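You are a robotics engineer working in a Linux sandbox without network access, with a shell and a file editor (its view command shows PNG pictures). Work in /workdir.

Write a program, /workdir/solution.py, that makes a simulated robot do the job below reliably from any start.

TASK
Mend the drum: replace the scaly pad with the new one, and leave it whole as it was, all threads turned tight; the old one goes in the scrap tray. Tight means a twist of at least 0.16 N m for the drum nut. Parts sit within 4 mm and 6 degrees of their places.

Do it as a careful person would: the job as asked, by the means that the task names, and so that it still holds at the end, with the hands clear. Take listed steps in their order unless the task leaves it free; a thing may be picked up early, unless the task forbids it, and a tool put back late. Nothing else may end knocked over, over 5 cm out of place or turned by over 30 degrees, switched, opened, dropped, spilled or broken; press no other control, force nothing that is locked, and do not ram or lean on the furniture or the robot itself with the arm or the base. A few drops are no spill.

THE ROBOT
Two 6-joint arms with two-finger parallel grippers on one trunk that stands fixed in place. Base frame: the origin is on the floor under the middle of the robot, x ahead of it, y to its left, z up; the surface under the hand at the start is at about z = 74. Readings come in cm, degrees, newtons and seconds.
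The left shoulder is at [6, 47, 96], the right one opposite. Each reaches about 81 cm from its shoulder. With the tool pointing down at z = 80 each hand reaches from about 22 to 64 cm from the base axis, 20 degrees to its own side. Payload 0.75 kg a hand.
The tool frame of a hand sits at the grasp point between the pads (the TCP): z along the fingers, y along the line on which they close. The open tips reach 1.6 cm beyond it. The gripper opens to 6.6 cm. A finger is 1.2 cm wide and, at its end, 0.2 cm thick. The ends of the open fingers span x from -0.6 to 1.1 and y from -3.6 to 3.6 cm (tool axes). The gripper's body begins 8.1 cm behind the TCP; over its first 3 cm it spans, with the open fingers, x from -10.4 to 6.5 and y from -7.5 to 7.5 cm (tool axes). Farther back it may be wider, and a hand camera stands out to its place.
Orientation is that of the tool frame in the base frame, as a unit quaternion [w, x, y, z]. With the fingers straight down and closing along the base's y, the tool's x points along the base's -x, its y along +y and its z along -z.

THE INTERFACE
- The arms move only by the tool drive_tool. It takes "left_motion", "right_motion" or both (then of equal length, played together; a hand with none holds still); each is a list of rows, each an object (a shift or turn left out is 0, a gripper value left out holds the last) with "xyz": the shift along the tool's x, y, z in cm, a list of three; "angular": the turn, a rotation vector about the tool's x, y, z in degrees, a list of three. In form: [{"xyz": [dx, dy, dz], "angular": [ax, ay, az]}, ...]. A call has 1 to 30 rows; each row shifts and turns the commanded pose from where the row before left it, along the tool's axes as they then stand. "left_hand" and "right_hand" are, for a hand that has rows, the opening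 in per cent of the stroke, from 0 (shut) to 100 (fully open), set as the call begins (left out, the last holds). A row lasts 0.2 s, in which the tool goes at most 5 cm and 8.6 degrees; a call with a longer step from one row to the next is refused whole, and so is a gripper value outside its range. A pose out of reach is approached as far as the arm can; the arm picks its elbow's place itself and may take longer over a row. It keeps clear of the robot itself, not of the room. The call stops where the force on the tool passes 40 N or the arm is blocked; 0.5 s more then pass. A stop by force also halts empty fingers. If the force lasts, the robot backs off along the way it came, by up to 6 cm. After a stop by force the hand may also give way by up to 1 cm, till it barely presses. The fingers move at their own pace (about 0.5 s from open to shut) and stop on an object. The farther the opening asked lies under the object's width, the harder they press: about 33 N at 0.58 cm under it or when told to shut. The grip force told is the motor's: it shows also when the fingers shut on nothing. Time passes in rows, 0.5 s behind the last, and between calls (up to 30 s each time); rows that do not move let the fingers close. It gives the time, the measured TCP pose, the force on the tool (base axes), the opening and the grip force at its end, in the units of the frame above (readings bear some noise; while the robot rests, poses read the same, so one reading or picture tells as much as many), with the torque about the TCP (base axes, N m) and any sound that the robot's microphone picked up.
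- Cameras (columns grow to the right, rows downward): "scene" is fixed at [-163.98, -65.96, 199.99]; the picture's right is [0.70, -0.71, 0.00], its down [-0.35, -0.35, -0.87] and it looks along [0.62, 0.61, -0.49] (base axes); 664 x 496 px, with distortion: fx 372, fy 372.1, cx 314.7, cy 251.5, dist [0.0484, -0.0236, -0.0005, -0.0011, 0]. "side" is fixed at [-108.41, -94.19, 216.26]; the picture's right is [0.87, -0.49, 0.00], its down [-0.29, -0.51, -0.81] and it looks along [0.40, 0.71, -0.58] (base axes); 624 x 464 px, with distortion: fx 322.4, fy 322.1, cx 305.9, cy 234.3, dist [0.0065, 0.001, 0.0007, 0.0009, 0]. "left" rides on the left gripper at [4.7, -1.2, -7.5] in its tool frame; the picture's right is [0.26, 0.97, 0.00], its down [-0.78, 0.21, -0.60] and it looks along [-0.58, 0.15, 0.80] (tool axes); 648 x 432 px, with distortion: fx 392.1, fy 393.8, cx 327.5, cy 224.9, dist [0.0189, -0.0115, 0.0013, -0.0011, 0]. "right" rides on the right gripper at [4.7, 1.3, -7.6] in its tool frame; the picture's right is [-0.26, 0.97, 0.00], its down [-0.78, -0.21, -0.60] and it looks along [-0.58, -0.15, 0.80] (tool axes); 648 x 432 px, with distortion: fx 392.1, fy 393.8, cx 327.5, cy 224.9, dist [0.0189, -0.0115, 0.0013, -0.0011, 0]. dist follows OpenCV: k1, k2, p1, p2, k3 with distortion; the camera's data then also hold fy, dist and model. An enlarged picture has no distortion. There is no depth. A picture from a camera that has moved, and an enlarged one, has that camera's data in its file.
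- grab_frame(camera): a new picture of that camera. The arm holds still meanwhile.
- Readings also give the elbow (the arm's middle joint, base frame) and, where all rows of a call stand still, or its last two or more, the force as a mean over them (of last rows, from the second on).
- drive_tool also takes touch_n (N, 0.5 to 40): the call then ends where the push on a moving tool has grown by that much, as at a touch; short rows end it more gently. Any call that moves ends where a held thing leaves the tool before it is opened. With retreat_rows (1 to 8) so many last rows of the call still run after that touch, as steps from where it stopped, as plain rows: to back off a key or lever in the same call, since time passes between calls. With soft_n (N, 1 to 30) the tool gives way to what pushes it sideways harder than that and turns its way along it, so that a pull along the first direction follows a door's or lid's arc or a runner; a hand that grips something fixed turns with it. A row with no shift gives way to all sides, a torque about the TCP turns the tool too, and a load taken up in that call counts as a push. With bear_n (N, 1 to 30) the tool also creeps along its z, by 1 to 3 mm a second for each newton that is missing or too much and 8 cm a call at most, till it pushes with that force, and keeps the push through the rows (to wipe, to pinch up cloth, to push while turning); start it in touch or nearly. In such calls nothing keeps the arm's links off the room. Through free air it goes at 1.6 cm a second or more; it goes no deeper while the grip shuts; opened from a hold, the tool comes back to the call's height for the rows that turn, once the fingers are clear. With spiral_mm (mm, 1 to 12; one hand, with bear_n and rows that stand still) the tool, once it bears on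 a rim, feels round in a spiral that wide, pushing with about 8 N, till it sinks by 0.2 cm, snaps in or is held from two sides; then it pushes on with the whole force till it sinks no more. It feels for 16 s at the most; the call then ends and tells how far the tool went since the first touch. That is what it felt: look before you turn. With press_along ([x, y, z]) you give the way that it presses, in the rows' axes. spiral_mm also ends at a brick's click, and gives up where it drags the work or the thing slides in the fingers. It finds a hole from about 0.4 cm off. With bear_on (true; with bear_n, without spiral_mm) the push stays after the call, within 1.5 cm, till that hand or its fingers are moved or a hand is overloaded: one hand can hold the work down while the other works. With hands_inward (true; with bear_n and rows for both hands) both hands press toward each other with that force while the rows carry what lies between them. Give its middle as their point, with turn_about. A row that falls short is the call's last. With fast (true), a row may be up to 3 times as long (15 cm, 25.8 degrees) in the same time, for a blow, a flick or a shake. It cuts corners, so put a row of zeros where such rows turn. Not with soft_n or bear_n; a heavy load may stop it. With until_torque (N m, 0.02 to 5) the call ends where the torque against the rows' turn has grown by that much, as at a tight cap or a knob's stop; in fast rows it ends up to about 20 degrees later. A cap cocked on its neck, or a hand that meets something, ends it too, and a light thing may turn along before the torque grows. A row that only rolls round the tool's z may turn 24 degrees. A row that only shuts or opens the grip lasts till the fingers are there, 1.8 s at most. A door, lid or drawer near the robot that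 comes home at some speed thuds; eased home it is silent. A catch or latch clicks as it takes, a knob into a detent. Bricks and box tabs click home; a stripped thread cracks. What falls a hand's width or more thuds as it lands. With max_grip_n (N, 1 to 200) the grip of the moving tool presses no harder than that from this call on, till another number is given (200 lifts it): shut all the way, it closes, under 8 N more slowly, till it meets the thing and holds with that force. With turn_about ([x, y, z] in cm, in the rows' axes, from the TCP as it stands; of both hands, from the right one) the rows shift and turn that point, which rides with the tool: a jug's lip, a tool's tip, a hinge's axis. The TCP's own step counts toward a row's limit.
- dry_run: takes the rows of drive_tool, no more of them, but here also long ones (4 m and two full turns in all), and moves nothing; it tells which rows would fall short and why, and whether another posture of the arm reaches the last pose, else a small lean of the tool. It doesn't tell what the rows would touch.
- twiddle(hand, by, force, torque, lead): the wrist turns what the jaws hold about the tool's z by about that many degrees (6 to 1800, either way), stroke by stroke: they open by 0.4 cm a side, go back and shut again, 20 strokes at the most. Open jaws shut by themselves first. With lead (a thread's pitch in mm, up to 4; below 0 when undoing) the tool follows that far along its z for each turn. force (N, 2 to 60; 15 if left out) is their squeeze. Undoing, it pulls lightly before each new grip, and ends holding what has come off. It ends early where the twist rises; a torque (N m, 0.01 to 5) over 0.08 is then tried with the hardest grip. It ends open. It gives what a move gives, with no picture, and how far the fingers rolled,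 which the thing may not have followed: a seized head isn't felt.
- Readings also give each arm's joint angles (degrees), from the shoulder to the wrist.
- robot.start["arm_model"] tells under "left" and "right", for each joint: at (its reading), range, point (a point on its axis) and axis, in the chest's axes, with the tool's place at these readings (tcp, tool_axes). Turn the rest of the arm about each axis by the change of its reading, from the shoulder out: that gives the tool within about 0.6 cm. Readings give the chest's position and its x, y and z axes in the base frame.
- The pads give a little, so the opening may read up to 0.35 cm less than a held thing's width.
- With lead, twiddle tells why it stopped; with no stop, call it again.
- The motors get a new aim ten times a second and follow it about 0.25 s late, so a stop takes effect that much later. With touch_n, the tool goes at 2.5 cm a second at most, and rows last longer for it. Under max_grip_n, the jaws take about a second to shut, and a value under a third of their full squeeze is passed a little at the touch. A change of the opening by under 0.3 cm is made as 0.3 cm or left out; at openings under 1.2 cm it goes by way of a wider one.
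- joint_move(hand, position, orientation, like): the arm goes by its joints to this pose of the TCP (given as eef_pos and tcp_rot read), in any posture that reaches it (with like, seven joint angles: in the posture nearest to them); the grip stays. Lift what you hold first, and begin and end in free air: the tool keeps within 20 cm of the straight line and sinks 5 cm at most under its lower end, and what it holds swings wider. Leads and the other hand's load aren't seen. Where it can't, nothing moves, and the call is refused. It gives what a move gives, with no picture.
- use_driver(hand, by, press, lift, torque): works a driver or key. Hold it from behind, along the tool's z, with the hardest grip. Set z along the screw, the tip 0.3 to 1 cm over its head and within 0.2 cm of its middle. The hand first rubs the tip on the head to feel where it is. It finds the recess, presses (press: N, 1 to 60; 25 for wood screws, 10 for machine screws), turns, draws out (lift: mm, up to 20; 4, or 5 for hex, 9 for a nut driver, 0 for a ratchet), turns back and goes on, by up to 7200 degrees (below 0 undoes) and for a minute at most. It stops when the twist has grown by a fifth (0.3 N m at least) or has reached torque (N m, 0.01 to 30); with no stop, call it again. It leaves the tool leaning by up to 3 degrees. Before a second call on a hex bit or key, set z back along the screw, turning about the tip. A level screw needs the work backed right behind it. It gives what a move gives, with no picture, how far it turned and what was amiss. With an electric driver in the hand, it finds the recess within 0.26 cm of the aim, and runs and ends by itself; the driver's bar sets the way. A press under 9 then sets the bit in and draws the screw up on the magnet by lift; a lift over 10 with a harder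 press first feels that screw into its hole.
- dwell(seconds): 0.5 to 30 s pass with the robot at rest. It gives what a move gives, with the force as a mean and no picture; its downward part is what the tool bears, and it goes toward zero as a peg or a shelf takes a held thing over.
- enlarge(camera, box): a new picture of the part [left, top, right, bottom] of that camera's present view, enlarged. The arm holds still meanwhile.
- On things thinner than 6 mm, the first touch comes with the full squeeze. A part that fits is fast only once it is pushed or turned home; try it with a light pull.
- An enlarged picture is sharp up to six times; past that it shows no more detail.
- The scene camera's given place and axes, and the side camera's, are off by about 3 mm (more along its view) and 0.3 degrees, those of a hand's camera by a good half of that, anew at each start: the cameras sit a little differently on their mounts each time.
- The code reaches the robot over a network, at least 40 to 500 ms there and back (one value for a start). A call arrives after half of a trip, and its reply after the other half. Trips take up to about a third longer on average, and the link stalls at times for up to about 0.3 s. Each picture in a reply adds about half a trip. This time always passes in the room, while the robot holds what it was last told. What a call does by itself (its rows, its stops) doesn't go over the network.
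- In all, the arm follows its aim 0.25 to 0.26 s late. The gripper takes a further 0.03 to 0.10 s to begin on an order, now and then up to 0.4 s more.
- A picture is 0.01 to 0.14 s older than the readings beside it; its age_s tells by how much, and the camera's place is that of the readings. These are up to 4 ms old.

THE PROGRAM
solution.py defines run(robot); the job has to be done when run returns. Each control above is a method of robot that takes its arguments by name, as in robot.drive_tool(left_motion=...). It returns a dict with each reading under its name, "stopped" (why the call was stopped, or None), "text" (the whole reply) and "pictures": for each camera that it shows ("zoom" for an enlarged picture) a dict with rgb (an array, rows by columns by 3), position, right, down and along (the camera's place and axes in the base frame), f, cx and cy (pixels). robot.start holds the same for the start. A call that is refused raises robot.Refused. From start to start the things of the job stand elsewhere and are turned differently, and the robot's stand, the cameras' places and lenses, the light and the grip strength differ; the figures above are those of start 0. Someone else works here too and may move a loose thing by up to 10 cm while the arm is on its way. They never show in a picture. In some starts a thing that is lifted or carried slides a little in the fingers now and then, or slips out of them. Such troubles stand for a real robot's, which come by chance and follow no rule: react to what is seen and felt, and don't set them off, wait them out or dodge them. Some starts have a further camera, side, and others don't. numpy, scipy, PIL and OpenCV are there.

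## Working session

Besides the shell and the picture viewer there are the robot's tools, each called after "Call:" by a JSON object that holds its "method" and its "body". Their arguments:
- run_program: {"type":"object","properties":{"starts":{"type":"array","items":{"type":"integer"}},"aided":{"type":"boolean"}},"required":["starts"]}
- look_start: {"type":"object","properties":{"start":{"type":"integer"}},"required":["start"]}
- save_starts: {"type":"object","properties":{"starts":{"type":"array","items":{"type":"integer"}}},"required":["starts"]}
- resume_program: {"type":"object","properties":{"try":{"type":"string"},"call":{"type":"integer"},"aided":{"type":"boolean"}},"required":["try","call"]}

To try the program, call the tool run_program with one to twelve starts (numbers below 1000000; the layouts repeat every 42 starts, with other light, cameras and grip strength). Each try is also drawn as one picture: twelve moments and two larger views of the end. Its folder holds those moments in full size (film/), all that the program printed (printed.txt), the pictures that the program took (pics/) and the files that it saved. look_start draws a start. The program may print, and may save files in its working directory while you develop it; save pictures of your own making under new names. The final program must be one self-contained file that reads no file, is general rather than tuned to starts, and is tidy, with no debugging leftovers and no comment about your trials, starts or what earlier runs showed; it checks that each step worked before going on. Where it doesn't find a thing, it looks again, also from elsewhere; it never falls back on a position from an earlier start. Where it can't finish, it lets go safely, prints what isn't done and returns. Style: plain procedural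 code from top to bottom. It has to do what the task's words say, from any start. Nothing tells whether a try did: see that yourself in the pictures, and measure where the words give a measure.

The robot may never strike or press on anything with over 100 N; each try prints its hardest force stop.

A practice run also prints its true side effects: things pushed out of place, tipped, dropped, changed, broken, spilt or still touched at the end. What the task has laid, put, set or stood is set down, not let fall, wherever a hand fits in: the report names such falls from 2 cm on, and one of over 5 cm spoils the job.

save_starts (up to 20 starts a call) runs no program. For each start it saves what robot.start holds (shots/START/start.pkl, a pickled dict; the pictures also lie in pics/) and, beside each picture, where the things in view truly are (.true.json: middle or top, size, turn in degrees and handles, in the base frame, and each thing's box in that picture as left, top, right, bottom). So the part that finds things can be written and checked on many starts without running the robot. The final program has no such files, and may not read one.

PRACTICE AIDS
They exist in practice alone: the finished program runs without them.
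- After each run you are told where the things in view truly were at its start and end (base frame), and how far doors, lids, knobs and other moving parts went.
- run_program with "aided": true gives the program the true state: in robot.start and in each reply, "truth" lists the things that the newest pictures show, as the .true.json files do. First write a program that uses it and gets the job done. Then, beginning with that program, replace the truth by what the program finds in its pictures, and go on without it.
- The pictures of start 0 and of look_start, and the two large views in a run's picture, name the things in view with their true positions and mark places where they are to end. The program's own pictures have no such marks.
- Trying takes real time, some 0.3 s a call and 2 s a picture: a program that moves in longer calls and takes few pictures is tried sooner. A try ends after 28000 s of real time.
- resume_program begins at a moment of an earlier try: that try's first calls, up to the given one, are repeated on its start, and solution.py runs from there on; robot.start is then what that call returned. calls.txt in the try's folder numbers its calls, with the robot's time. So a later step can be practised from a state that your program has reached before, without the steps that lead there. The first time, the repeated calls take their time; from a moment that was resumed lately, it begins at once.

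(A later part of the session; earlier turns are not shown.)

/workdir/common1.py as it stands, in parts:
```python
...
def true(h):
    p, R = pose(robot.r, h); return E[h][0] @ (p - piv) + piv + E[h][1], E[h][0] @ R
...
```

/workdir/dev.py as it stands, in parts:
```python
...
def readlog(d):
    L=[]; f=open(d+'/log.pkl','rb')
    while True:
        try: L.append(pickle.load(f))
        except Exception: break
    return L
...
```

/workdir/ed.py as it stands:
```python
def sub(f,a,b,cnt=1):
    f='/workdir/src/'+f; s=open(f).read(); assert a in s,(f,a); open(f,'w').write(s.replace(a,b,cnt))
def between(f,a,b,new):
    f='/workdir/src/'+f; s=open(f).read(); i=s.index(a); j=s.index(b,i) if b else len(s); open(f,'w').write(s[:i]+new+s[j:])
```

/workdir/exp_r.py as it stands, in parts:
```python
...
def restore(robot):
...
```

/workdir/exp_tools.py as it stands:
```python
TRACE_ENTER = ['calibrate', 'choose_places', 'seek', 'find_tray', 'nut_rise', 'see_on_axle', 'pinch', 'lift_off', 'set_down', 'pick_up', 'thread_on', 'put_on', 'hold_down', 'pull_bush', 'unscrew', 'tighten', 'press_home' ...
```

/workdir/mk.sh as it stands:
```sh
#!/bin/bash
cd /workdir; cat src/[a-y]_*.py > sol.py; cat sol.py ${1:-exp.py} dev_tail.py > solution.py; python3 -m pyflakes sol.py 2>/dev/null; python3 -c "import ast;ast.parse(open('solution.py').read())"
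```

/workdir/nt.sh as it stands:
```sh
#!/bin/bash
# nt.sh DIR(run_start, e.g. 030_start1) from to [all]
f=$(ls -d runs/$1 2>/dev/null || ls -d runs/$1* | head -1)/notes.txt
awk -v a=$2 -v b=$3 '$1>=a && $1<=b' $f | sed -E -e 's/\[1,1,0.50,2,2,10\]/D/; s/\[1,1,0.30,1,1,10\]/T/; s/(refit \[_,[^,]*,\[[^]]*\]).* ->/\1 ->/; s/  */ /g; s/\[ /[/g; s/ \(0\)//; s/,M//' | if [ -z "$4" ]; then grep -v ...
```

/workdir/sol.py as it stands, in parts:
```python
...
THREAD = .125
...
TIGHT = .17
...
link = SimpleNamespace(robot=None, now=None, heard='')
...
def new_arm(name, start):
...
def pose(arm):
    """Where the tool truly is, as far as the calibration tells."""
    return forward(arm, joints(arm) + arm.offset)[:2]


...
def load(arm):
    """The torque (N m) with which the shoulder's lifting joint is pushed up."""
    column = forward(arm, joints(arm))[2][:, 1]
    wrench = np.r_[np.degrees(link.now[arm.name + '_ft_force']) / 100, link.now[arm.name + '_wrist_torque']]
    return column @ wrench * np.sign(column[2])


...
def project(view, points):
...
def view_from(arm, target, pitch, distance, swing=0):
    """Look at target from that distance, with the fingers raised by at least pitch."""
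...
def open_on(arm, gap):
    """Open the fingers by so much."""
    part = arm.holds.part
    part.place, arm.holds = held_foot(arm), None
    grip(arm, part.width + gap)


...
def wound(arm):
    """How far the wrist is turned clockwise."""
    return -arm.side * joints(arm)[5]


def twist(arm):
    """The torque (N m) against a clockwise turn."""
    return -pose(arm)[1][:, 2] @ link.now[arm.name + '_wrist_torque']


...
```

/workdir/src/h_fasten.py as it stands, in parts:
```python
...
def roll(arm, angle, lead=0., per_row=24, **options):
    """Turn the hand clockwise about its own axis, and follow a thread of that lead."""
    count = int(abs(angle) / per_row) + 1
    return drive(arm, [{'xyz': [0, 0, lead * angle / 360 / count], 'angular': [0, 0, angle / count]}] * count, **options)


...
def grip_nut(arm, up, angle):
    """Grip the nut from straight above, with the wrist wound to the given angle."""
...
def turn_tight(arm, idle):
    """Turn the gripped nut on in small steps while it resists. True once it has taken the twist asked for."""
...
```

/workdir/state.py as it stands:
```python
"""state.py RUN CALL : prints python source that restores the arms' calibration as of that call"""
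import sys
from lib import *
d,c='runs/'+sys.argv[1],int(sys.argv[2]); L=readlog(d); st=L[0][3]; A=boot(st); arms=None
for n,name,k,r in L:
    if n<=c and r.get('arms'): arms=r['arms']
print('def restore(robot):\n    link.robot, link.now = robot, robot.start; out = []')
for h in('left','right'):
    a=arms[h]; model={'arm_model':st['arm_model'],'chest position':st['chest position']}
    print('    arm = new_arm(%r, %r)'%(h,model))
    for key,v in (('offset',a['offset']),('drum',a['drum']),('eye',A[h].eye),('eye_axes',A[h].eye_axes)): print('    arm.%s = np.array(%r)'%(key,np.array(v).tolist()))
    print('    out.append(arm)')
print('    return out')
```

```bash
cd /workdir && cat > tw.py <<'E'
import sys
from lib import *
d='runs/'+sys.argv[1]; a,b=int(sys.argv[2]),int(sys.argv[3]); L=readlog(d); st=L[0][3]
A={h:new_arm(h,st) for h in('left','right')}; first=True
for n,name,k,r in L:
    for h,x in (r.get('arms') or {}).items(): A[h].offset=x['offset']
    if a<=n<=b and name=='drive_tool':
        link.now=r; h='left' if 'left_motion' in k else 'right'; arm=A[h]; T={t['name']:t for t in r.get('truth') or []}
        if first and 'drum nut' in T: print(T['drum nut']); first=False
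        if r[h+'_grip_force']<5: continue
        print(n,'j5 %.1f tw %.2f op %.2f'%(wound(arm),twist(arm),r[h+'_opening']),r[h+'_ft_force'],'STOP' if r['stopped'] else '',*['%s %s %s'%(m[-4:],T[m].get('turn'),T[m]['centre']) for m in('drum nut','end wheel','drum cage') if m in T])
E
python3 tw.py 036_start23 688 742; python3 tw.py 036_start23 808 832
```

```text
{'name': 'drum nut', 'centre': [41.5, 4.0, 93.2], 'size': [3.0, 3.0, 1.4], 'yaw': -16.0, 'tilt': 0, 'foot_top_z': [92.5, 93.9]}
688 j5 59.8 tw 0.07 op 2.86 [1.2, -2.5, 0.6]   nut None [41.5, 4.0, 93.2] heel None [41.5, 4.0, 90.0] cage None [41.5, 4.0, 85.5]
689 j5 75.1 tw 0.06 op 2.86 [-1.9, 2.2, 0.0]   nut None [41.5, 4.0, 93.2] heel None [41.5, 4.0, 90.0] cage None [41.5, 4.0, 85.5]
690 j5 90.0 tw 0.07 op 2.86 [-0.8, 0.3, 1.5]   nut None [41.5, 4.0, 93.2] heel None [41.5, 4.0, 90.0] cage None [41.5, 4.0, 85.5]
691 j5 104.8 tw 0.12 op 2.86 [1.0, -0.3, 1.5]   nut None [41.5, 4.0, 93.2] heel None [41.5, 4.0, 90.0] cage None [41.5, 4.0, 85.5]
692 j5 119.7 tw 0.18 op 2.86 [-4.8, 7.4, -0.6]   nut None [41.5, 4.0, 93.2] heel None [41.5, 4.0, 90.0] cage None [41.5, 4.0, 85.5]
693 j5 123.7 tw 0.25 op 2.86 [-1.2, 0.1, 1.4]   nut None [41.5, 4.0, 93.2] heel None [41.5, 4.0, 90.0] cage None [41.5, 4.0, 85.5]
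694 j5 127.8 tw 0.22 op 2.86 [-3.4, 4.4, -0.2]   nut None [41.5, 4.0, 93.2] heel None [41.5, 4.0, 90.0] cage None [41.5, 4.0, 85.5]
695 j5 131.9 tw 0.09 op 2.80 [2.4, -0.7, 1.3]   nut None [41.5, 4.0, 93.1] heel None [41.5, 4.0, 90.0] cage None [41.5, 4.0, 85.5]
699 j5 -149.9 tw -0.09 op 2.91 [5.3, -7.0, 0.3]   nut None [41.5, 4.0, 93.1] heel None [41.5, 4.0, 90.0] cage None [41.5, 4.0, 85.5]
700 j5 -142.4 tw -0.22 op 2.88 [-1.0, 2.5, -0.3] STOP  nut None [41.5, 4.0, 93.2] heel None [41.5, 4.0, 90.0] cage None [41.5, 4.0, 85.5]
707 j5 -150.0 tw 0.01 op 2.88 [-0.3, 0.6, -0.3]   nut None [41.5, 4.0, 93.2] heel None [41.5, 4.0, 90.0] cage None [41.5, 4.0, 85.5]
708 j5 -140.6 tw -0.23 op 2.88 [3.1, -4.9, 4.0] STOP  nut None [41.5, 4.0, 93.1] heel None [41.5, 3.9, 90.0] cage None [41.5, 4.0, 85.5]
712 j5 -150.3 tw 0.03 op 2.80 [-0.3, -2.2, 0.4]   nut None [41.5, 4.0, 93.2] heel None [41.5, 4.0, 90.0] cage None [41.5, 4.0, 85.5]
713 j5 -146.8 tw -0.20 op 2.80 [1.9, -1.8, 0.1] STOP  nut None [41.5, 4.1, 93.2] heel None [41.5, 4.1, 90.0] cage None [41.5, 4.1, 85.5]
729 j5 -149.0 tw 0.04 op 2.80 [5.0, -6.9, 0.3]   nut None [41.5, 4.0, 93.1] heel None [41.5, 4.0, 90.0] cage None [41.5, 4.0, 85.5]
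730 j5 -147.2 tw -0.06 op 2.77 [2.5, -3.6, 2.2] STOP  nut None [41.5, 4.0, 93.1] heel None [41.5, 4.0, 90.0] cage None [41.5, 4.0, 85.5]
734 j5 -150.2 tw 0.01 op 2.77 [2.5, -3.5, 7.2]   nut None [41.5, 4.0, 93.1] heel None [41.6, 4.0, 90.0] cage None [41.5, 4.0, 85.5]
735 j5 -148.7 tw -0.08 op 2.74 [2.5, -3.6, 4.3] STOP  nut None [41.5, 4.1, 93.2] heel None [41.5, 4.0, 90.0] cage None [41.5, 4.0, 85.5]
739 j5 -150.3 tw 0.07 op 2.77 [3.3, -5.1, 1.0]   nut None [41.5, 4.0, 93.1] heel None [41.5, 4.0, 90.0] cage None [41.5, 4.0, 85.5]
740 j5 -148.8 tw -0.12 op 2.74 [1.8, -2.5, 0.7] STOP  nut None [41.5, 4.1, 93.2] heel None [41.5, 4.0, 90.0] cage None [41.5, 4.0, 85.5]
{'name': 'drum nut', 'centre': [41.5, 4.0, 93.1], 'size': [3.0, 3.0, 1.4], 'yaw': -96.0, 'tilt': 0, 'foot_top_z': [92.4, 93.8]}
809 j5 -149.9 tw 0.03 op 2.77 [-1.2, 2.5, -0.6]   nut None [41.6, 4.0, 93.2] heel None [41.6, 4.0, 90.0] cage None [41.5, 4.0, 85.5]
810 j5 -148.2 tw -0.19 op 2.74 [0.8, -1.2, 1.1] STOP  nut None [41.5, 4.1, 93.2] heel None [41.5, 4.0, 90.0] cage None [41.5, 4.1, 85.5]
818 j5 -150.5 tw 0.01 op 2.77 [2.3, -4.2, 0.7]   nut None [41.5, 4.0, 93.1] heel None [41.5, 3.9, 90.0] cage None [41.5, 4.0, 85.5]
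819 j5 -148.4 tw -0.15 op 2.74 [1.7, -1.8, 0.9] STOP  nut None [41.5, 4.1, 93.1] heel None [41.5, 4.0, 90.0] cage None [41.5, 4.0, 85.5]
823 j5 -150.2 tw -0.02 op 2.77 [2.9, -5.1, 4.1]   nut None [41.5, 4.0, 93.1] heel None [41.5, 3.9, 90.0] cage None [41.5, 4.0, 85.5]
824 j5 -148.8 tw -0.03 op 2.74 [4.0, -6.0, 3.3] STOP  nut None [41.5, 4.0, 93.1] heel None [41.5, 4.0, 90.0] cage None [41.5, 4.0, 85.5]
825 j5 -146.4 tw 0.53 op 2.77 [2.4, -6.2, 1.0]   nut None [41.5, 4.1, 93.1] heel None [41.5, 4.0, 90.0] cage None [41.5, 4.0, 85.5]
826 j5 -141.9 tw 0.23 op 2.74 [4.3, -6.3, 3.7]   nut None [41.5, 4.1, 93.2] heel None [41.5, 4.0, 90.0] cage None [41.5, 4.1, 85.5]
```

```bash
cd /workdir && cat > tw2.py <<'E'
import sys,glob
from lib import *
for d in sorted(sum([glob.glob('runs/'+a+'*') for a in sys.argv[1:]],[])):
    L=readlog(d); st=L[0][3]
    if st['clock']>0: continue
    A={h:new_arm(h,st) for h in('left','right')}; rows=[]
    for n,name,k,r in L:
        for h,x in (r.get('arms') or {}).items(): A[h].offset=x['offset']
        if name=='drive_tool' and 'tighten' in r['where'] and 'roll' in r['where']:
            link.now=r; h='left' if 'left_motion' in k else 'right'; arm=A[h]; T={t['name']:t for t in r.get('truth') or []}
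            if r[h+'_grip_force']<5 or 'drum nut' not in T: continue
            rows.append((n,wound(arm),twist(arm),r[h+'_opening'],bool(r['stopped']),T['drum nut']['yaw'],T.get('drum cage',{}).get('yaw',np.nan),'turn_tight' in r['where']))
    i=next((i for i,r in enumerate(rows) if r[7]),len(rows))
    print(d[5:],' | '.join('%.0f %.2f o%.2f%s n%.0f c%.0f'%(r[1],r[2],r[3],'S'*r[4],r[5],r[6]) for r in rows[max(0,i-2):i+6]))
E
python3 tw2.py 035 036
```

```text
035_start10 76 0.13 o2.70 n72 c-92 | 91 0.29 o2.70 n59 c-93 | 94 0.28 o2.70 n57 c-93 | 98 0.34 o2.70 n53 c-93 | -136 0.15 o2.73 n54 c-93 | -131 0.25 o2.70 n54 c-93 | -128 0.35 o2.70 n53 c-93
035_start11 
035_start15 74 0.10 o2.69 n43 c-92 | 89 0.28 o2.69 n29 c-93 | 93 0.31 o2.69 n25 c-93 | 97 0.34 o2.69 n22 c-93
035_start16 15 0.08 o2.69 n25 c-93 | 29 0.20 o2.69 n10 c-93 | 33 0.21 o2.69 n6 c-93 | 37 0.23 o2.69 n2 c-93 | 41 0.30 o2.69 n-2 c-93 | 45 0.39 o2.69 n-6 c-93
035_start17 15 0.06 o2.88 n179 c-93 | 30 0.19 o2.88 n164 c-93 | 34 0.22 o2.88 n160 c-93 | 38 0.22 o2.88 n157 c-93 | 42 0.09 o2.81 n157 c-93 | 57 0.32 o2.69 n153 c-93 | 60 0.35 o2.69 n150 c-93
035_start18 -0 0.08 o2.87 n-40 c-93 | 15 0.20 o2.87 n-55 c-93 | 19 0.06 o2.76 n-51 c-87 | 33 0.26 o2.69 n-62 c-93 | 38 0.30 o2.69 n-65 c-93 | 41 0.34 o2.69 n-68 c-93 | -139 -0.04 o2.69S n-68 c-90 | -137 -0.13 o2.69S n-69 c-92
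035_start19 31 0.13 o2.86 n107 c-93 | 45 0.17 o2.70 n104 c-93 | 49 0.27 o2.70 n102 c-93 | 53 0.26 o2.70 n99 c-93 | 57 0.30 o2.70 n95 c-93
035_start20 29 0.09 o2.69 n46 c-93 | 44 0.21 o2.69 n32 c-93 | 48 0.24 o2.69 n27 c-93 | 52 0.25 o2.69 n24 c-93 | 56 0.35 o2.69 n20 c-93 | 60 0.36 o2.69 n16 c-93
035_start21 
035_start22 0 0.14 o2.88 n109 c-92 | 15 0.17 o2.88 n95 c-93 | 19 0.19 o2.85 n91 c-93 | 23 0.07 o2.75 n93 c-90 | 38 0.27 o2.70 n84 c-93 | 42 0.28 o2.70 n81 c-93 | 46 0.34 o2.70 n78 c-93
035_start7 45 0.13 o2.90 n40 c-92 | 59 0.28 o2.90 n25 c-93 | 63 0.32 o2.90 n21 c-93 | 67 0.41 o2.90 n17 c-93
035_start8 -135 0.12 o2.72 n-125 c-91 | -120 0.27 o2.70 n-137 c-91 | -116 0.26 o2.69 n-140 c-91 | -113 0.31 o2.69 n-143 c-93
036_start11 120 0.09 o2.70 n-172 c-93 | 134 0.22 o2.70 n173 c-93 | 138 0.30 o2.70 n169 c-93 | 142 0.33 o2.70 n165 c-93
036_start21 31 0.11 o2.70 n33 c-93 | 45 0.29 o2.70 n19 c-93 | 49 0.31 o2.70 n15 c-93 | 53 0.35 o2.70 n11 c-93
036_start23 105 0.12 o2.86 n-61 c-93 | 120 0.18 o2.86 n-76 c-93 | 124 0.25 o2.86 n-79 c-93 | 128 0.22 o2.86 n-82 c-93 | 132 0.09 o2.80 n-82 c-93 | -142 -0.22 o2.88S n-84 c-89 | -141 -0.23 o2.88S n-92 c-90 | -147 -0.20 o2.80S n-96 c-93
036_start24 75 0.06 o2.70 n-11 c-93 | 90 0.18 o2.70 n-25 c-93 | 94 0.25 o2.70 n-29 c-93 | 98 0.26 o2.70 n-32 c-93 | 102 0.32 o2.70 n-36 c-93
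036_start25 30 0.10 o2.79 n53 c-92 | 44 0.29 o2.76 n37 c-93 | 48 0.29 o2.76 n33 c-93 | 52 0.38 o2.76 n30 c-93
036_start26 61 0.10 o2.69 n-128 c-93 | 76 0.22 o2.69 n-143 c-93 | 79 0.27 o2.69 n-147 c-93 | 83 0.31 o2.69 n-150 c-93 | 87 0.35 o2.69 n-153 c-93
036_start27 60 0.09 o2.70 n46 c-91 | 75 0.22 o2.70 n32 c-91 | 79 0.24 o2.70 n28 c-93 | 83 0.28 o2.70 n24 c-93 | 87 0.29 o2.70 n20 c-93 | 91 0.36 o2.70 n17 c-93
036_start28 46 0.06 o2.88 n3 c-93 | 61 0.16 o2.88 n-12 c-93 | 65 0.19 o2.88 n-16 c-93 | 69 0.24 o2.88 n-20 c-93 | 73 0.24 o2.88 n-24 c-93 | 77 0.31 o2.88 n-27 c-93
036_start29 -51 0.04 o2.87 n81 c-93 | 50 0.13 o2.87 n-20 c-93 | 54 0.07 o2.87 n-24 c-93 | 135 0.05 o2.87 n-105 c-93 | -49 0.06 o2.71 n156 c-93 | 51 0.05 o2.71 n56 c-93 | 135 0.07 o2.71 n-29 c-93 | -134 0.02 o2.81 n-40 c-93
036_start30 45 0.14 o2.70 n-115 c-93 | 60 0.38 o2.70 n-130 c-93 | 64 0.36 o2.70 n-133 c-93
036_start31 -49 0.10 o2.88 n-130 c-93 | -34 0.16 o2.88 n-145 c-93 | -30 0.11 o2.88 n-149 c-93 | -15 0.09 o2.88 n-164 c-93 | 0 0.09 o2.88 n-179 c-93 | 15 0.08 o2.88 n166 c-93 | 30 0.09 o2.88 n151 c-93 | 45 0.09 o2.88 n136 c-93
036_start32 60 0.06 o2.88 n-6 c-92 | 74 0.22 o2.88 n-20 c-93 | 78 0.29 o2.88 n-24 c-93 | 82 0.32 o2.88 n-28 c-93 | 86 0.38 o2.88 n-32 c-93
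```

```bash
cd /workdir && for d in runs/03[0-6]*; do grep -h "x .*slipped" $d/notes.txt 2>/dev/null | awk -v d=${d#runs/} '{k=$1; if(k!=p){printf "\n%s %s ", d, k; s=$0; sub(/.*Trouble\(.the /,"",s); sub(/ slipped.*/,"",s); printf "[%s]", s}; printf " %s", $4; p=k}'; done; echo; python3 - <<'E'
import json,glob
for s in (11,):
    for f in glob.glob('/workdir/shots/%d/pics/*scene*.true.json'%s):
        for t in json.load(open(f)) if isinstance(json.load(open(f)),list) else json.load(open(f)).get('things'): print({k:v for k,v in t.items() if k!='box'})
E
```

```text
030_start2 585 [ 585  960.2  x roll Lost('a part] roll tighten
032_start10 199 [ 199  303.9  x travel Lost('a part] travel set_down
032_start11 445 [ 445  610.0   x travel Lost('a part] travel thread_on put_on
032_start7 242 [ 242  362.9  x travel Lost('a part] travel set_down
032_start8 173 [ 173  290.6   x travel Lost('a part] travel slide lift_off
032_start9 257 [ 257  397.6  x travel Lost('a part] travel scrap_pad
034_start10 177 [drum nut] travel slide lift_off park
034_start11 156 [drum nut] travel free_hand
034_start7 168 [drum nut] travel slide lift_off park
035_start11 137 [drum nut] roll unscrew park
035_start18 150 [drum nut] roll unscrew park
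035_start21 184 [thrust collar] travel set_down park
035_start8 165 [drum nut] roll unscrew park
036_start11 452 [drum nut] travel thread_on put_on mount
036_start23 162 [drum nut] roll unscrew park
036_start23 377 [end wheel] travel pick_up mount
036_start26 140 [drum nut] roll unscrew park
036_start27 368 [end wheel] travel pick_up mount
036_start28 145 [drum nut] roll unscrew park
036_start30 144 [drum nut] roll unscrew park
036_start32 196 [thrust collar] travel set_down park
{'name': 'new pad', 'centre': [38.8, 20.0, 81.2], 'size': [12.4, 12.4, 12.0], 'yaw': -168.0, 'tilt': 0, 'foot_top_z': [75.2, 87.2]}
{'name': 'end wheel', 'centre': [36.5, -1.0, 90.0], 'size': [13.3, 13.3, 2.8], 'yaw': -90.0, 'tilt': 0, 'foot_top_z': [88.6, 91.4]}
{'name': 'thrust collar', 'centre': [36.5, -1.0, 91.9], 'size': [2.2, 2.2, 1.0], 'yaw': -90.0, 'tilt': 0, 'foot_top_z': [91.4, 92.4]}
{'name': 'drum nut', 'centre': [36.5, -1.0, 93.1], 'size': [3.0, 3.0, 1.4], 'yaw': -90.0, 'tilt': 0, 'foot_top_z': [92.4, 93.8]}
{'name': 'axle bush', 'centre': [36.5, -1.0, 95.0], 'size': [1.7, 1.7, 1.9], 'yaw': -90.0, 'tilt': 0, 'foot_top_z': [94.0, 95.9]}
{'name': 'scaly pad', 'centre': [36.5, -1.0, 83.4], 'size': [12.4, 12.4, 12.0], 'yaw': -90.0, 'tilt': 0, 'foot_top_z': [77.4, 89.4]}
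{'name': 'scrap', 'top': [36.0, -27.5, 75.6], 'size': [18.4, 17.4], 'yaw': -90.0}
{'name': 'drum cage', 'centre': [36.5, -1.0, 85.5], 'size': [13.6, 13.6, 20.2], 'yaw': -90.0, 'tilt': 0, 'foot_top_z': [75.4, 95.6]}
{'name': 'scrap tray', 'centre': [36.0, -27.5, 76.9], 'size': [19.0, 18.0, 3.5], 'yaw': -90.0, 'tilt': 0, 'foot_top_z': [75.2, 78.7]}
{'name': 'drum kit board', 'centre': [32.0, -1.0, 75.5], 'size': [76.0, 32.0, 3.0], 'yaw': -90.0, 'tilt': 0, 'foot_top_z': [74.0, 77.0]}
{'name': 'drum leaflet', 'centre': [65.3, -27.1, 87.3], 'size': [42.0, 19.3, 26.5], 'yaw': -84.0, 'tilt': 0, 'foot_top_z': [74.0, 100.5]}
```

```bash
cd /workdir && ./nt.sh 032_start9 235 275 all | cut -c1-170; python3 ev.py 032_start9 | cut -c1-200; ./nt.sh 036_start32 185 215 all | cut -c1-170 | head -20
```

```text
 235 368.4 travel [right,[36.05 -36.06 110. ],3.00] -> True (1) miss [-0.19 0.1 0.02] [-0.7 -0.3 0. ]
 235 368.4 > scrap_pad [right]
 235 368.4 > find_tray [right]
 236 369.9 travel [right,[26.49 -29.7 109.16],3.00] -> True (1) miss [0.05 -0.24 0.18] [-0.1 -0.2 0.1]
 237 369.9 find_tray -> [36.3 -27.39 75.6 ] (2) 
 237 369.9 > pinch_pad [right,scaly pad,10]
 237 369.9 > search [right,scaly pad,[36.7 -0.99 77.35],13]
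 238 372.6 travel [right,[27.99 -9.22 114.02],3.00] -> True (1) miss [0.07 0.25 -0.68] [-1.4 0. 0.2]
 239 372.6 locate [_,scaly pad,[36.7 -0.99 77.35],13,D,None] -> None scaly pad [36.5, -1.0, 83.4] t0
 240 374.2 travel [right,[26.73 -5.26 111.89],3.00] -> True (1) miss [-0.25 0.07 0.12] [0.1 0.1 0.4]
 241 374.2 locate [_,scaly pad,[36.7 -0.99 77.35],13,D,None] -> <[36.66 -1.03 77.39] t[0.2 0. ] seen 0.84 sup 0.91> scaly pad [36.5, -1.0, 83.4] t0
 241 374.2 search -> <[36.66 -1.03 77.39] t[0.2 0. ] seen 0.84 sup 0.91> (4) 
 242 376.6 travel [right,[40.5 -4.47 102. ],3.00] -> True (1) miss [0.33 -0.22 -0.15] [0.1 0.5 -0.5]
 243 378.1 travel [right,[40.5 -4.47 92.68],3.00] -> True (1) miss [0.02 0.09 -0. ] [-0. -0.1 -0.1]
 243 378.1 settle [right,[40.5 -4.47 92.28],0.20,0.50,3] -> True miss [0.02 0.09 0.4 ] [-0. -0.1 -0.1]
 244 378.1 refit [_,scaly pad,[36.66 -1.03 77.39] -> <[36.77 -0.92 77.39] t[-0.1 -0.2] seen 0.20 sup 0.82> scaly pad [36.5, -1.0, 83.4] t0
 245 379.8 travel [right,[40.5 -4.47 89.98],1.00] -> True (1) miss [-0.02 0.1 0.11] [-0. -0.1 -0. ]
 246 381.1 settle [right,[40.5 -4.47 89.68],0.10,0.15,6] -> True (1) miss [-0.03 0.09 -0.03] [-0.5 -0.1 0.5]
 247 383.4 grip [right,0,10] -> 1.89 (1) 8.50
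 247 383.4 pinch_pad -> [[3.84 -3.45 12.29]] (10) 
 247 383.4 > slide [right,[40.5 -4.47 100.18]]
 248 385.0 travel [right,[40.5 -4.47 90.94],0.70] -> True (1) miss [-0.12 -0.04 -0.37] [-0.3 0.2 -0.2]
 248 385.0 settle [right,[40.5 -4.47 90.94],0.15,0.50,2] -> True miss [-0.12 -0.04 -0.37] [-0.3 0.2 -0.2]
 249 386.5 travel [right,[40.5 -4.47 92.26],0.70] -> True (1) miss [-0.02 -0.04 0.11] [0.1 0.1 0.2]
 249 386.5 settle [right,[40.5 -4.47 92.26],0.15,0.50,2] -> True miss [-0.02 -0.04 0.11] [0.1 0.1 0.2]
 250 387.6 travel [right,[40.5 -4.47 93.58],0.70] -> True (1) miss [-0.05 -0.07 -0.17] [-0.1 -0.1 -0.2]
 250 387.6 settle [right,[40.5 -4.47 93.58],0.15,0.50,2] -> True miss [-0.05 -0.07 -0.17] [-0.1 -0.1 -0.2]
 251 388.9 travel [right,[40.5 -4.47 94.9 ],0.70] -> True (1) miss [-0.03 0.08 0.06] [0. 0. 0.2]
 251 388.9 settle [right,[40.5 -4.47 94.9 ],0.15,0.50,2] -> True miss [-0.03 0.08 0.06] [0. 0. 0.2]
 252 390.0 travel [right,[40.5 -4.47 96.22],0.70] -> True (1) miss [-0.02 -0.04 -0.01] [0.1 0.1 -0. ]
 252 390.0 settle [right,[40.5 -4.47 96.22],0.15,0.50,2] -> True miss [-0.02 -0.04 -0.01] [0.1 0.1 -0. ]
 253 391.2 travel [right,[40.5 -4.47 97.54],0.70] -> True (1) miss [0.08 -0.15 -0.01] [-0.1 0. -0.4]
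 254 392.3 settle [right,[40.5 -4.47 97.54],0.15,0.50,2] -> True (1) miss [-0.04 0.04 0.13] [0. -0.3 -0.1]
 255 393.6 travel [right,[40.5 -4.47 98.86],0.70] -> True (1) miss [0.02 0.09 -0. ] [-0.2 -0.1 0.3]
 255 393.6 settle [right,[40.5 -4.47 98.86],0.15,0.50,2] -> True miss [0.02 0.09 -0. ] [-0.2 -0.1 0.3]
 256 395.3 travel [right,[40.5 -4.47 100.18],0.70] -> True (1) miss [0.1 -0.07 0.32] [0.7 0.1 -0.4]
 256 395.3 settle [right,[40.5 -4.47 100.18],0.15,0.50,2] -> True miss [0.1 -0.07 0.32] [0.7 0.1 -0.4]
 256 395.3 slide -> True (9) 
 257 395.3 !! ['stopped in row 6 (right hand): the held thing left the tool; the commanded pose is now the measured one']
 257 397.6 x travel Lost('a part slipped out of the fingers')
 257 397.6 x scrap_pad Lost('a part slipped out of the fingers')
032_start9 DROP scaly pad 257 [36.6 -0.9 94.3] [38.4 -2.7 91.1] tilt 23 ['scrap_pad', 'travel'] stopped in row 6 (right hand): the held thing left the tool; the commanded pose is now the measured one
032_start9 LEFT 257 ['scrap_pad', 'travel']
 187 299.5 settle [right,[36.59 -6.18 93.46],0.08,0.12,8] -> True (3) miss [-0. 0.04 -0.07] [0.2 0.1 0.2]
 188 301.0 grip [right,0] -> 2.07 (1) 32.80
 188 301.0 pinch -> None (4) 
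 188 301.0 > lift_off [right]
 188 301.0 > slide [right,[36.65 -6.11 98.3 ]]
 189 302.3 travel [right,[36.65 -6.11 94.93],0.70] -> True (1) miss [0.03 -0.01 -0.2 ] [0.1 -0.2 0.1]
 189 302.3 settle [right,[36.65 -6.11 94.93],0.15,0.50,2] -> True miss [0.03 -0.01 -0.2 ] [0.1 -0.2 0.1]
 190 303.4 travel [right,[36.65 -6.11 96.05],0.70] -> True (1) miss [-0.04 -0.04 -0.01] [-0.2 0. -0.1]
 190 303.4 settle [right,[36.65 -6.11 96.05],0.15,0.50,2] -> True miss [-0.04 -0.04 -0.01] [-0.2 0. -0.1]
 191 304.6 travel [right,[36.65 -6.11 97.18],0.70] -> True (1) miss [-0.11 0.04 -0.11] [-0. 0.2 0.1]
 191 304.6 settle [right,[36.65 -6.11 97.18],0.15,0.50,2] -> True miss [-0.11 0.04 -0.11] [-0. 0.2 0.1]
 192 305.6 travel [right,[36.65 -6.11 98.3 ],0.70] -> True (1) miss [-0.01 -0.04 0.02] [0.1 -0. 0.1]
 192 305.6 settle [right,[36.65 -6.11 98.3 ],0.15,0.50,2] -> True miss [-0.01 -0.04 0.02] [0.1 -0. 0.1]
 192 305.6 slide -> True (4) 
 193 306.5 travel [right,[36.62 -6.16 101. ],3.00] -> True (1) miss [0.07 -0.04 0.09] [0.3 -0.1 -0.4]
 194 306.5 refit [_,thrust collar,[36.64 -6.23 99.19] -> <[36.7 -6.22 98.95] t[-0.1 -0.3] seen 0.70 sup 0.86> thrust collar [36.5, -6.1, 99.6] t1
 194 306.5 see_held [right,_] -> None [0.4 -0.04 2.11] [-10. 0.3]
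 194 306.5 lift_off -> None (6) 
 194 306.5 > set_down [right]
 195 310.9 travel [right,[38.69 -52.28 102. ],3.00] -> True (1) miss [-0.09 0.1 -0.31] [1.6 0.7 0. ]
```

```bash
cd /workdir && python3 - <<'E'
from ed import *
between('h_fasten.py','def turn_tight','def tighten','''def turn_tight(arm, idle):
    """Turn the gripped nut on in small steps while it resists. True once it has taken the twist asked for."""
    firm = 0
    for step in range(12):
        extra = twist(arm) - idle
        firm += extra > TIGHT
        if firm == 3 or firm == 2 and extra > TIGHT + .08 or extra > 2 * TIGHT:
            return True
        if extra < .04 and step > 2 or wound(arm) > 160:
            break
        roll(arm, 3.5, THREAD)
    return firm > 1


def run_down(arm, up):
    """Turn the nut down its thread, stroke by stroke. True once it is tight."""
    free_twists = [.07] * 3
    for _ in range(12):
        grip_nut(arm, up, -150)
        tight = False
        for _ in range(20):
            fast, before, idle = up > 2.5 * THREAD, wound(arm), np.median(free_twists)
            done = roll(arm, min(120 - before, 100 if fast else 15), THREAD, 24 if fast else 15, until_torque=.2)
            up -= THREAD * (wound(arm) - before) / 360
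            if done and twist(arm) < idle + .07:
                free_twists.append(twist(arm))
            else:
                tight = turn_tight(arm, idle)
            if tight or wound(arm) > 112:
                break
        open_on(arm, 1.6)
        if tight:
            return True
    return False


''')
E
python3 state.py 036_start11 453 > exp_r.py; cat exp_tools.py exp_r.py - > exp1.py <<'E'

def experiment(robot):
    left, right = restore(robot); arm = right
    for swing in (0, -35):
        view = view_from(arm, np.array([57.1, -46.1, 75.4]), 0, 42, swing)
        print(pose(arm)[0], project(view, np.array([57.1, -46.1, 75.4])))
        u = project(view, np.array([57.1, -46.1, 75.4]))
        a = robot.grab_frame(camera='right')['pictures']['right']
        r = robot.enlarge(camera='right', box=[int(u[0] - 80), int(u[1] - 60), int(u[0] + 80), int(u[1] + 60)])
        print(r['text'][:400], list(r), list(r['pictures']))
        for p in (a, r['pictures']['zoom']): print({k: (v.shape if k == 'rgb' else v) for k, v in p.items()})
E
./mk.sh exp1.py
```

```text
(no output)
```

Call:
{"method": "resume_program", "body": {"try": "036_start11", "call": 453, "aided": true}}

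```text
start 11: the program ran to its end; ended at 624 s after 8 calls; force stops 0; side effects: none; picture: runs/037_start11/film.png
truly, at the start (base frame, cm): new pad middle [38.8, 20.0, 81.2], turned -168.0 degrees; end wheel middle [36.5, -1.0, 90.0], turned -90.0 degrees; thrust collar middle [36.5, -1.0, 91.9], turned -90.0 degrees; drum nut middle [36.5, -1.0, 93.1], turned -90.0 degrees; axle bush middle [36.5, -1.0, 95.0], turned -90.0 degrees; scaly pad middle [36.5, -1.0, 83.4], turned -90.0 degrees; scrap top [36.0, -27.5, 75.6], turned -90.0 degrees; drum cage middle [36.5, -1.0, 85.5], turned -90.0 degrees; scrap tray middle [36.0, -27.5, 76.9], turned -90.0 degrees; drum kit board middle [32.0, -1.0, 75.5], turned -90.0 degrees; drum leaflet middle [65.3, -27.1, 87.3], turned -84.0 degrees
truly, at the end (base frame, cm): new pad middle [36.3, -1.1, 83.4], turned -164.0 degrees; end wheel middle [36.4, -1.0, 90.0], turned -93.0 degrees; drum nut middle [56.5, -46.3, 75.5], turned 17.0 degrees; axle bush middle [35.4, -52.8, 74.9], turned -157.0 degrees; scaly pad middle [36.0, -27.2, 81.6], turned -88.0 degrees; scrap top [36.0, -27.5, 75.6], turned -90.0 degrees; drum leaflet middle [65.4, -27.1, 87.3], turned -84.0 degrees; scrap tray middle [36.0, -27.5, 76.9], turned -90.0 degrees
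[ 44.4  -42.57 106.37] [329.81 138.02]
3.66 times; it has an f, cx and cy of its own ['stopped', 'text', '3.66 times; it has an f, cx and cy of its own', 'truth', 'pictures'] ['zoom']
{'position': array([ 39.47, -41.16, 113.79]), 'right': array([ 0.28,  0.96, -0.05]), 'down': array([ 0.78, -0.2 ,  0.59]), 'along': array([ 0.55, -0.2 , -0.81]), 'f': 392.1, 'cx': 327.5, 'cy': 224.9, 'fy': 393.8, 'dist': array([ 0.02, -0.01,  0.  , -0.  ,  0.  ]), 'model': 'radial', 'age_s': 0.03, 'rgb': (432, 648, 3)}
{'position': array([ 39.47, -41.16, 113.79]), 'right': array([ 0.28,  0.96, -0.05]), 'down': array([ 0.78, -0.2 ,  0.59]), 'along': array([ 0.55, -0.2 , -0.81]), 'f': 1433.6, 'cx': 318.1, 'cy': 534.2, 'age_s': 0.047, 'rgb': (436, 648, 3)}
[ 48.21 -36.25 106.02] [331.05 141.89]
3.66 times; it has an f, cx and cy of its own ['stopped', 'text', '3.66 times; it has an f, cx and cy of its own', 'truth', 'pictures'] ['zoom']
{'position': array([ 44.94, -32.5 , 113.28]), 'right': array([ 0.78,  0.63, -0.04]), 'down': array([ 0.52, -0.6 ,  0.61]), 'along': array([ 0.35, -0.49, -0.79]), 'f': 392.1, 'cx': 327.5, 'cy': 224.9, 'fy': 393.8, 'dist': array([ 0.02, -0.01,  0.  , -0.  ,  0.  ]), 'model': 'radial', 'age_s': 0.05, 'rgb': (432, 648, 3)}
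{'position': array([ 44.94, -32.5 , 113.28]), 'right': array([ 0.78,  0.63, -0.04]), 'down': array([ 0.52, -0.6 ,  0.61]), 'along': array([ 0.35, -0.49, -0.79]), 'f': 1433.6, 'cx': 310.9, 'cy': 523.3, 'age_s': 0.034, 'rgb': (436, 648, 3)}
calls 8 clock 623.9 cpu 0
```

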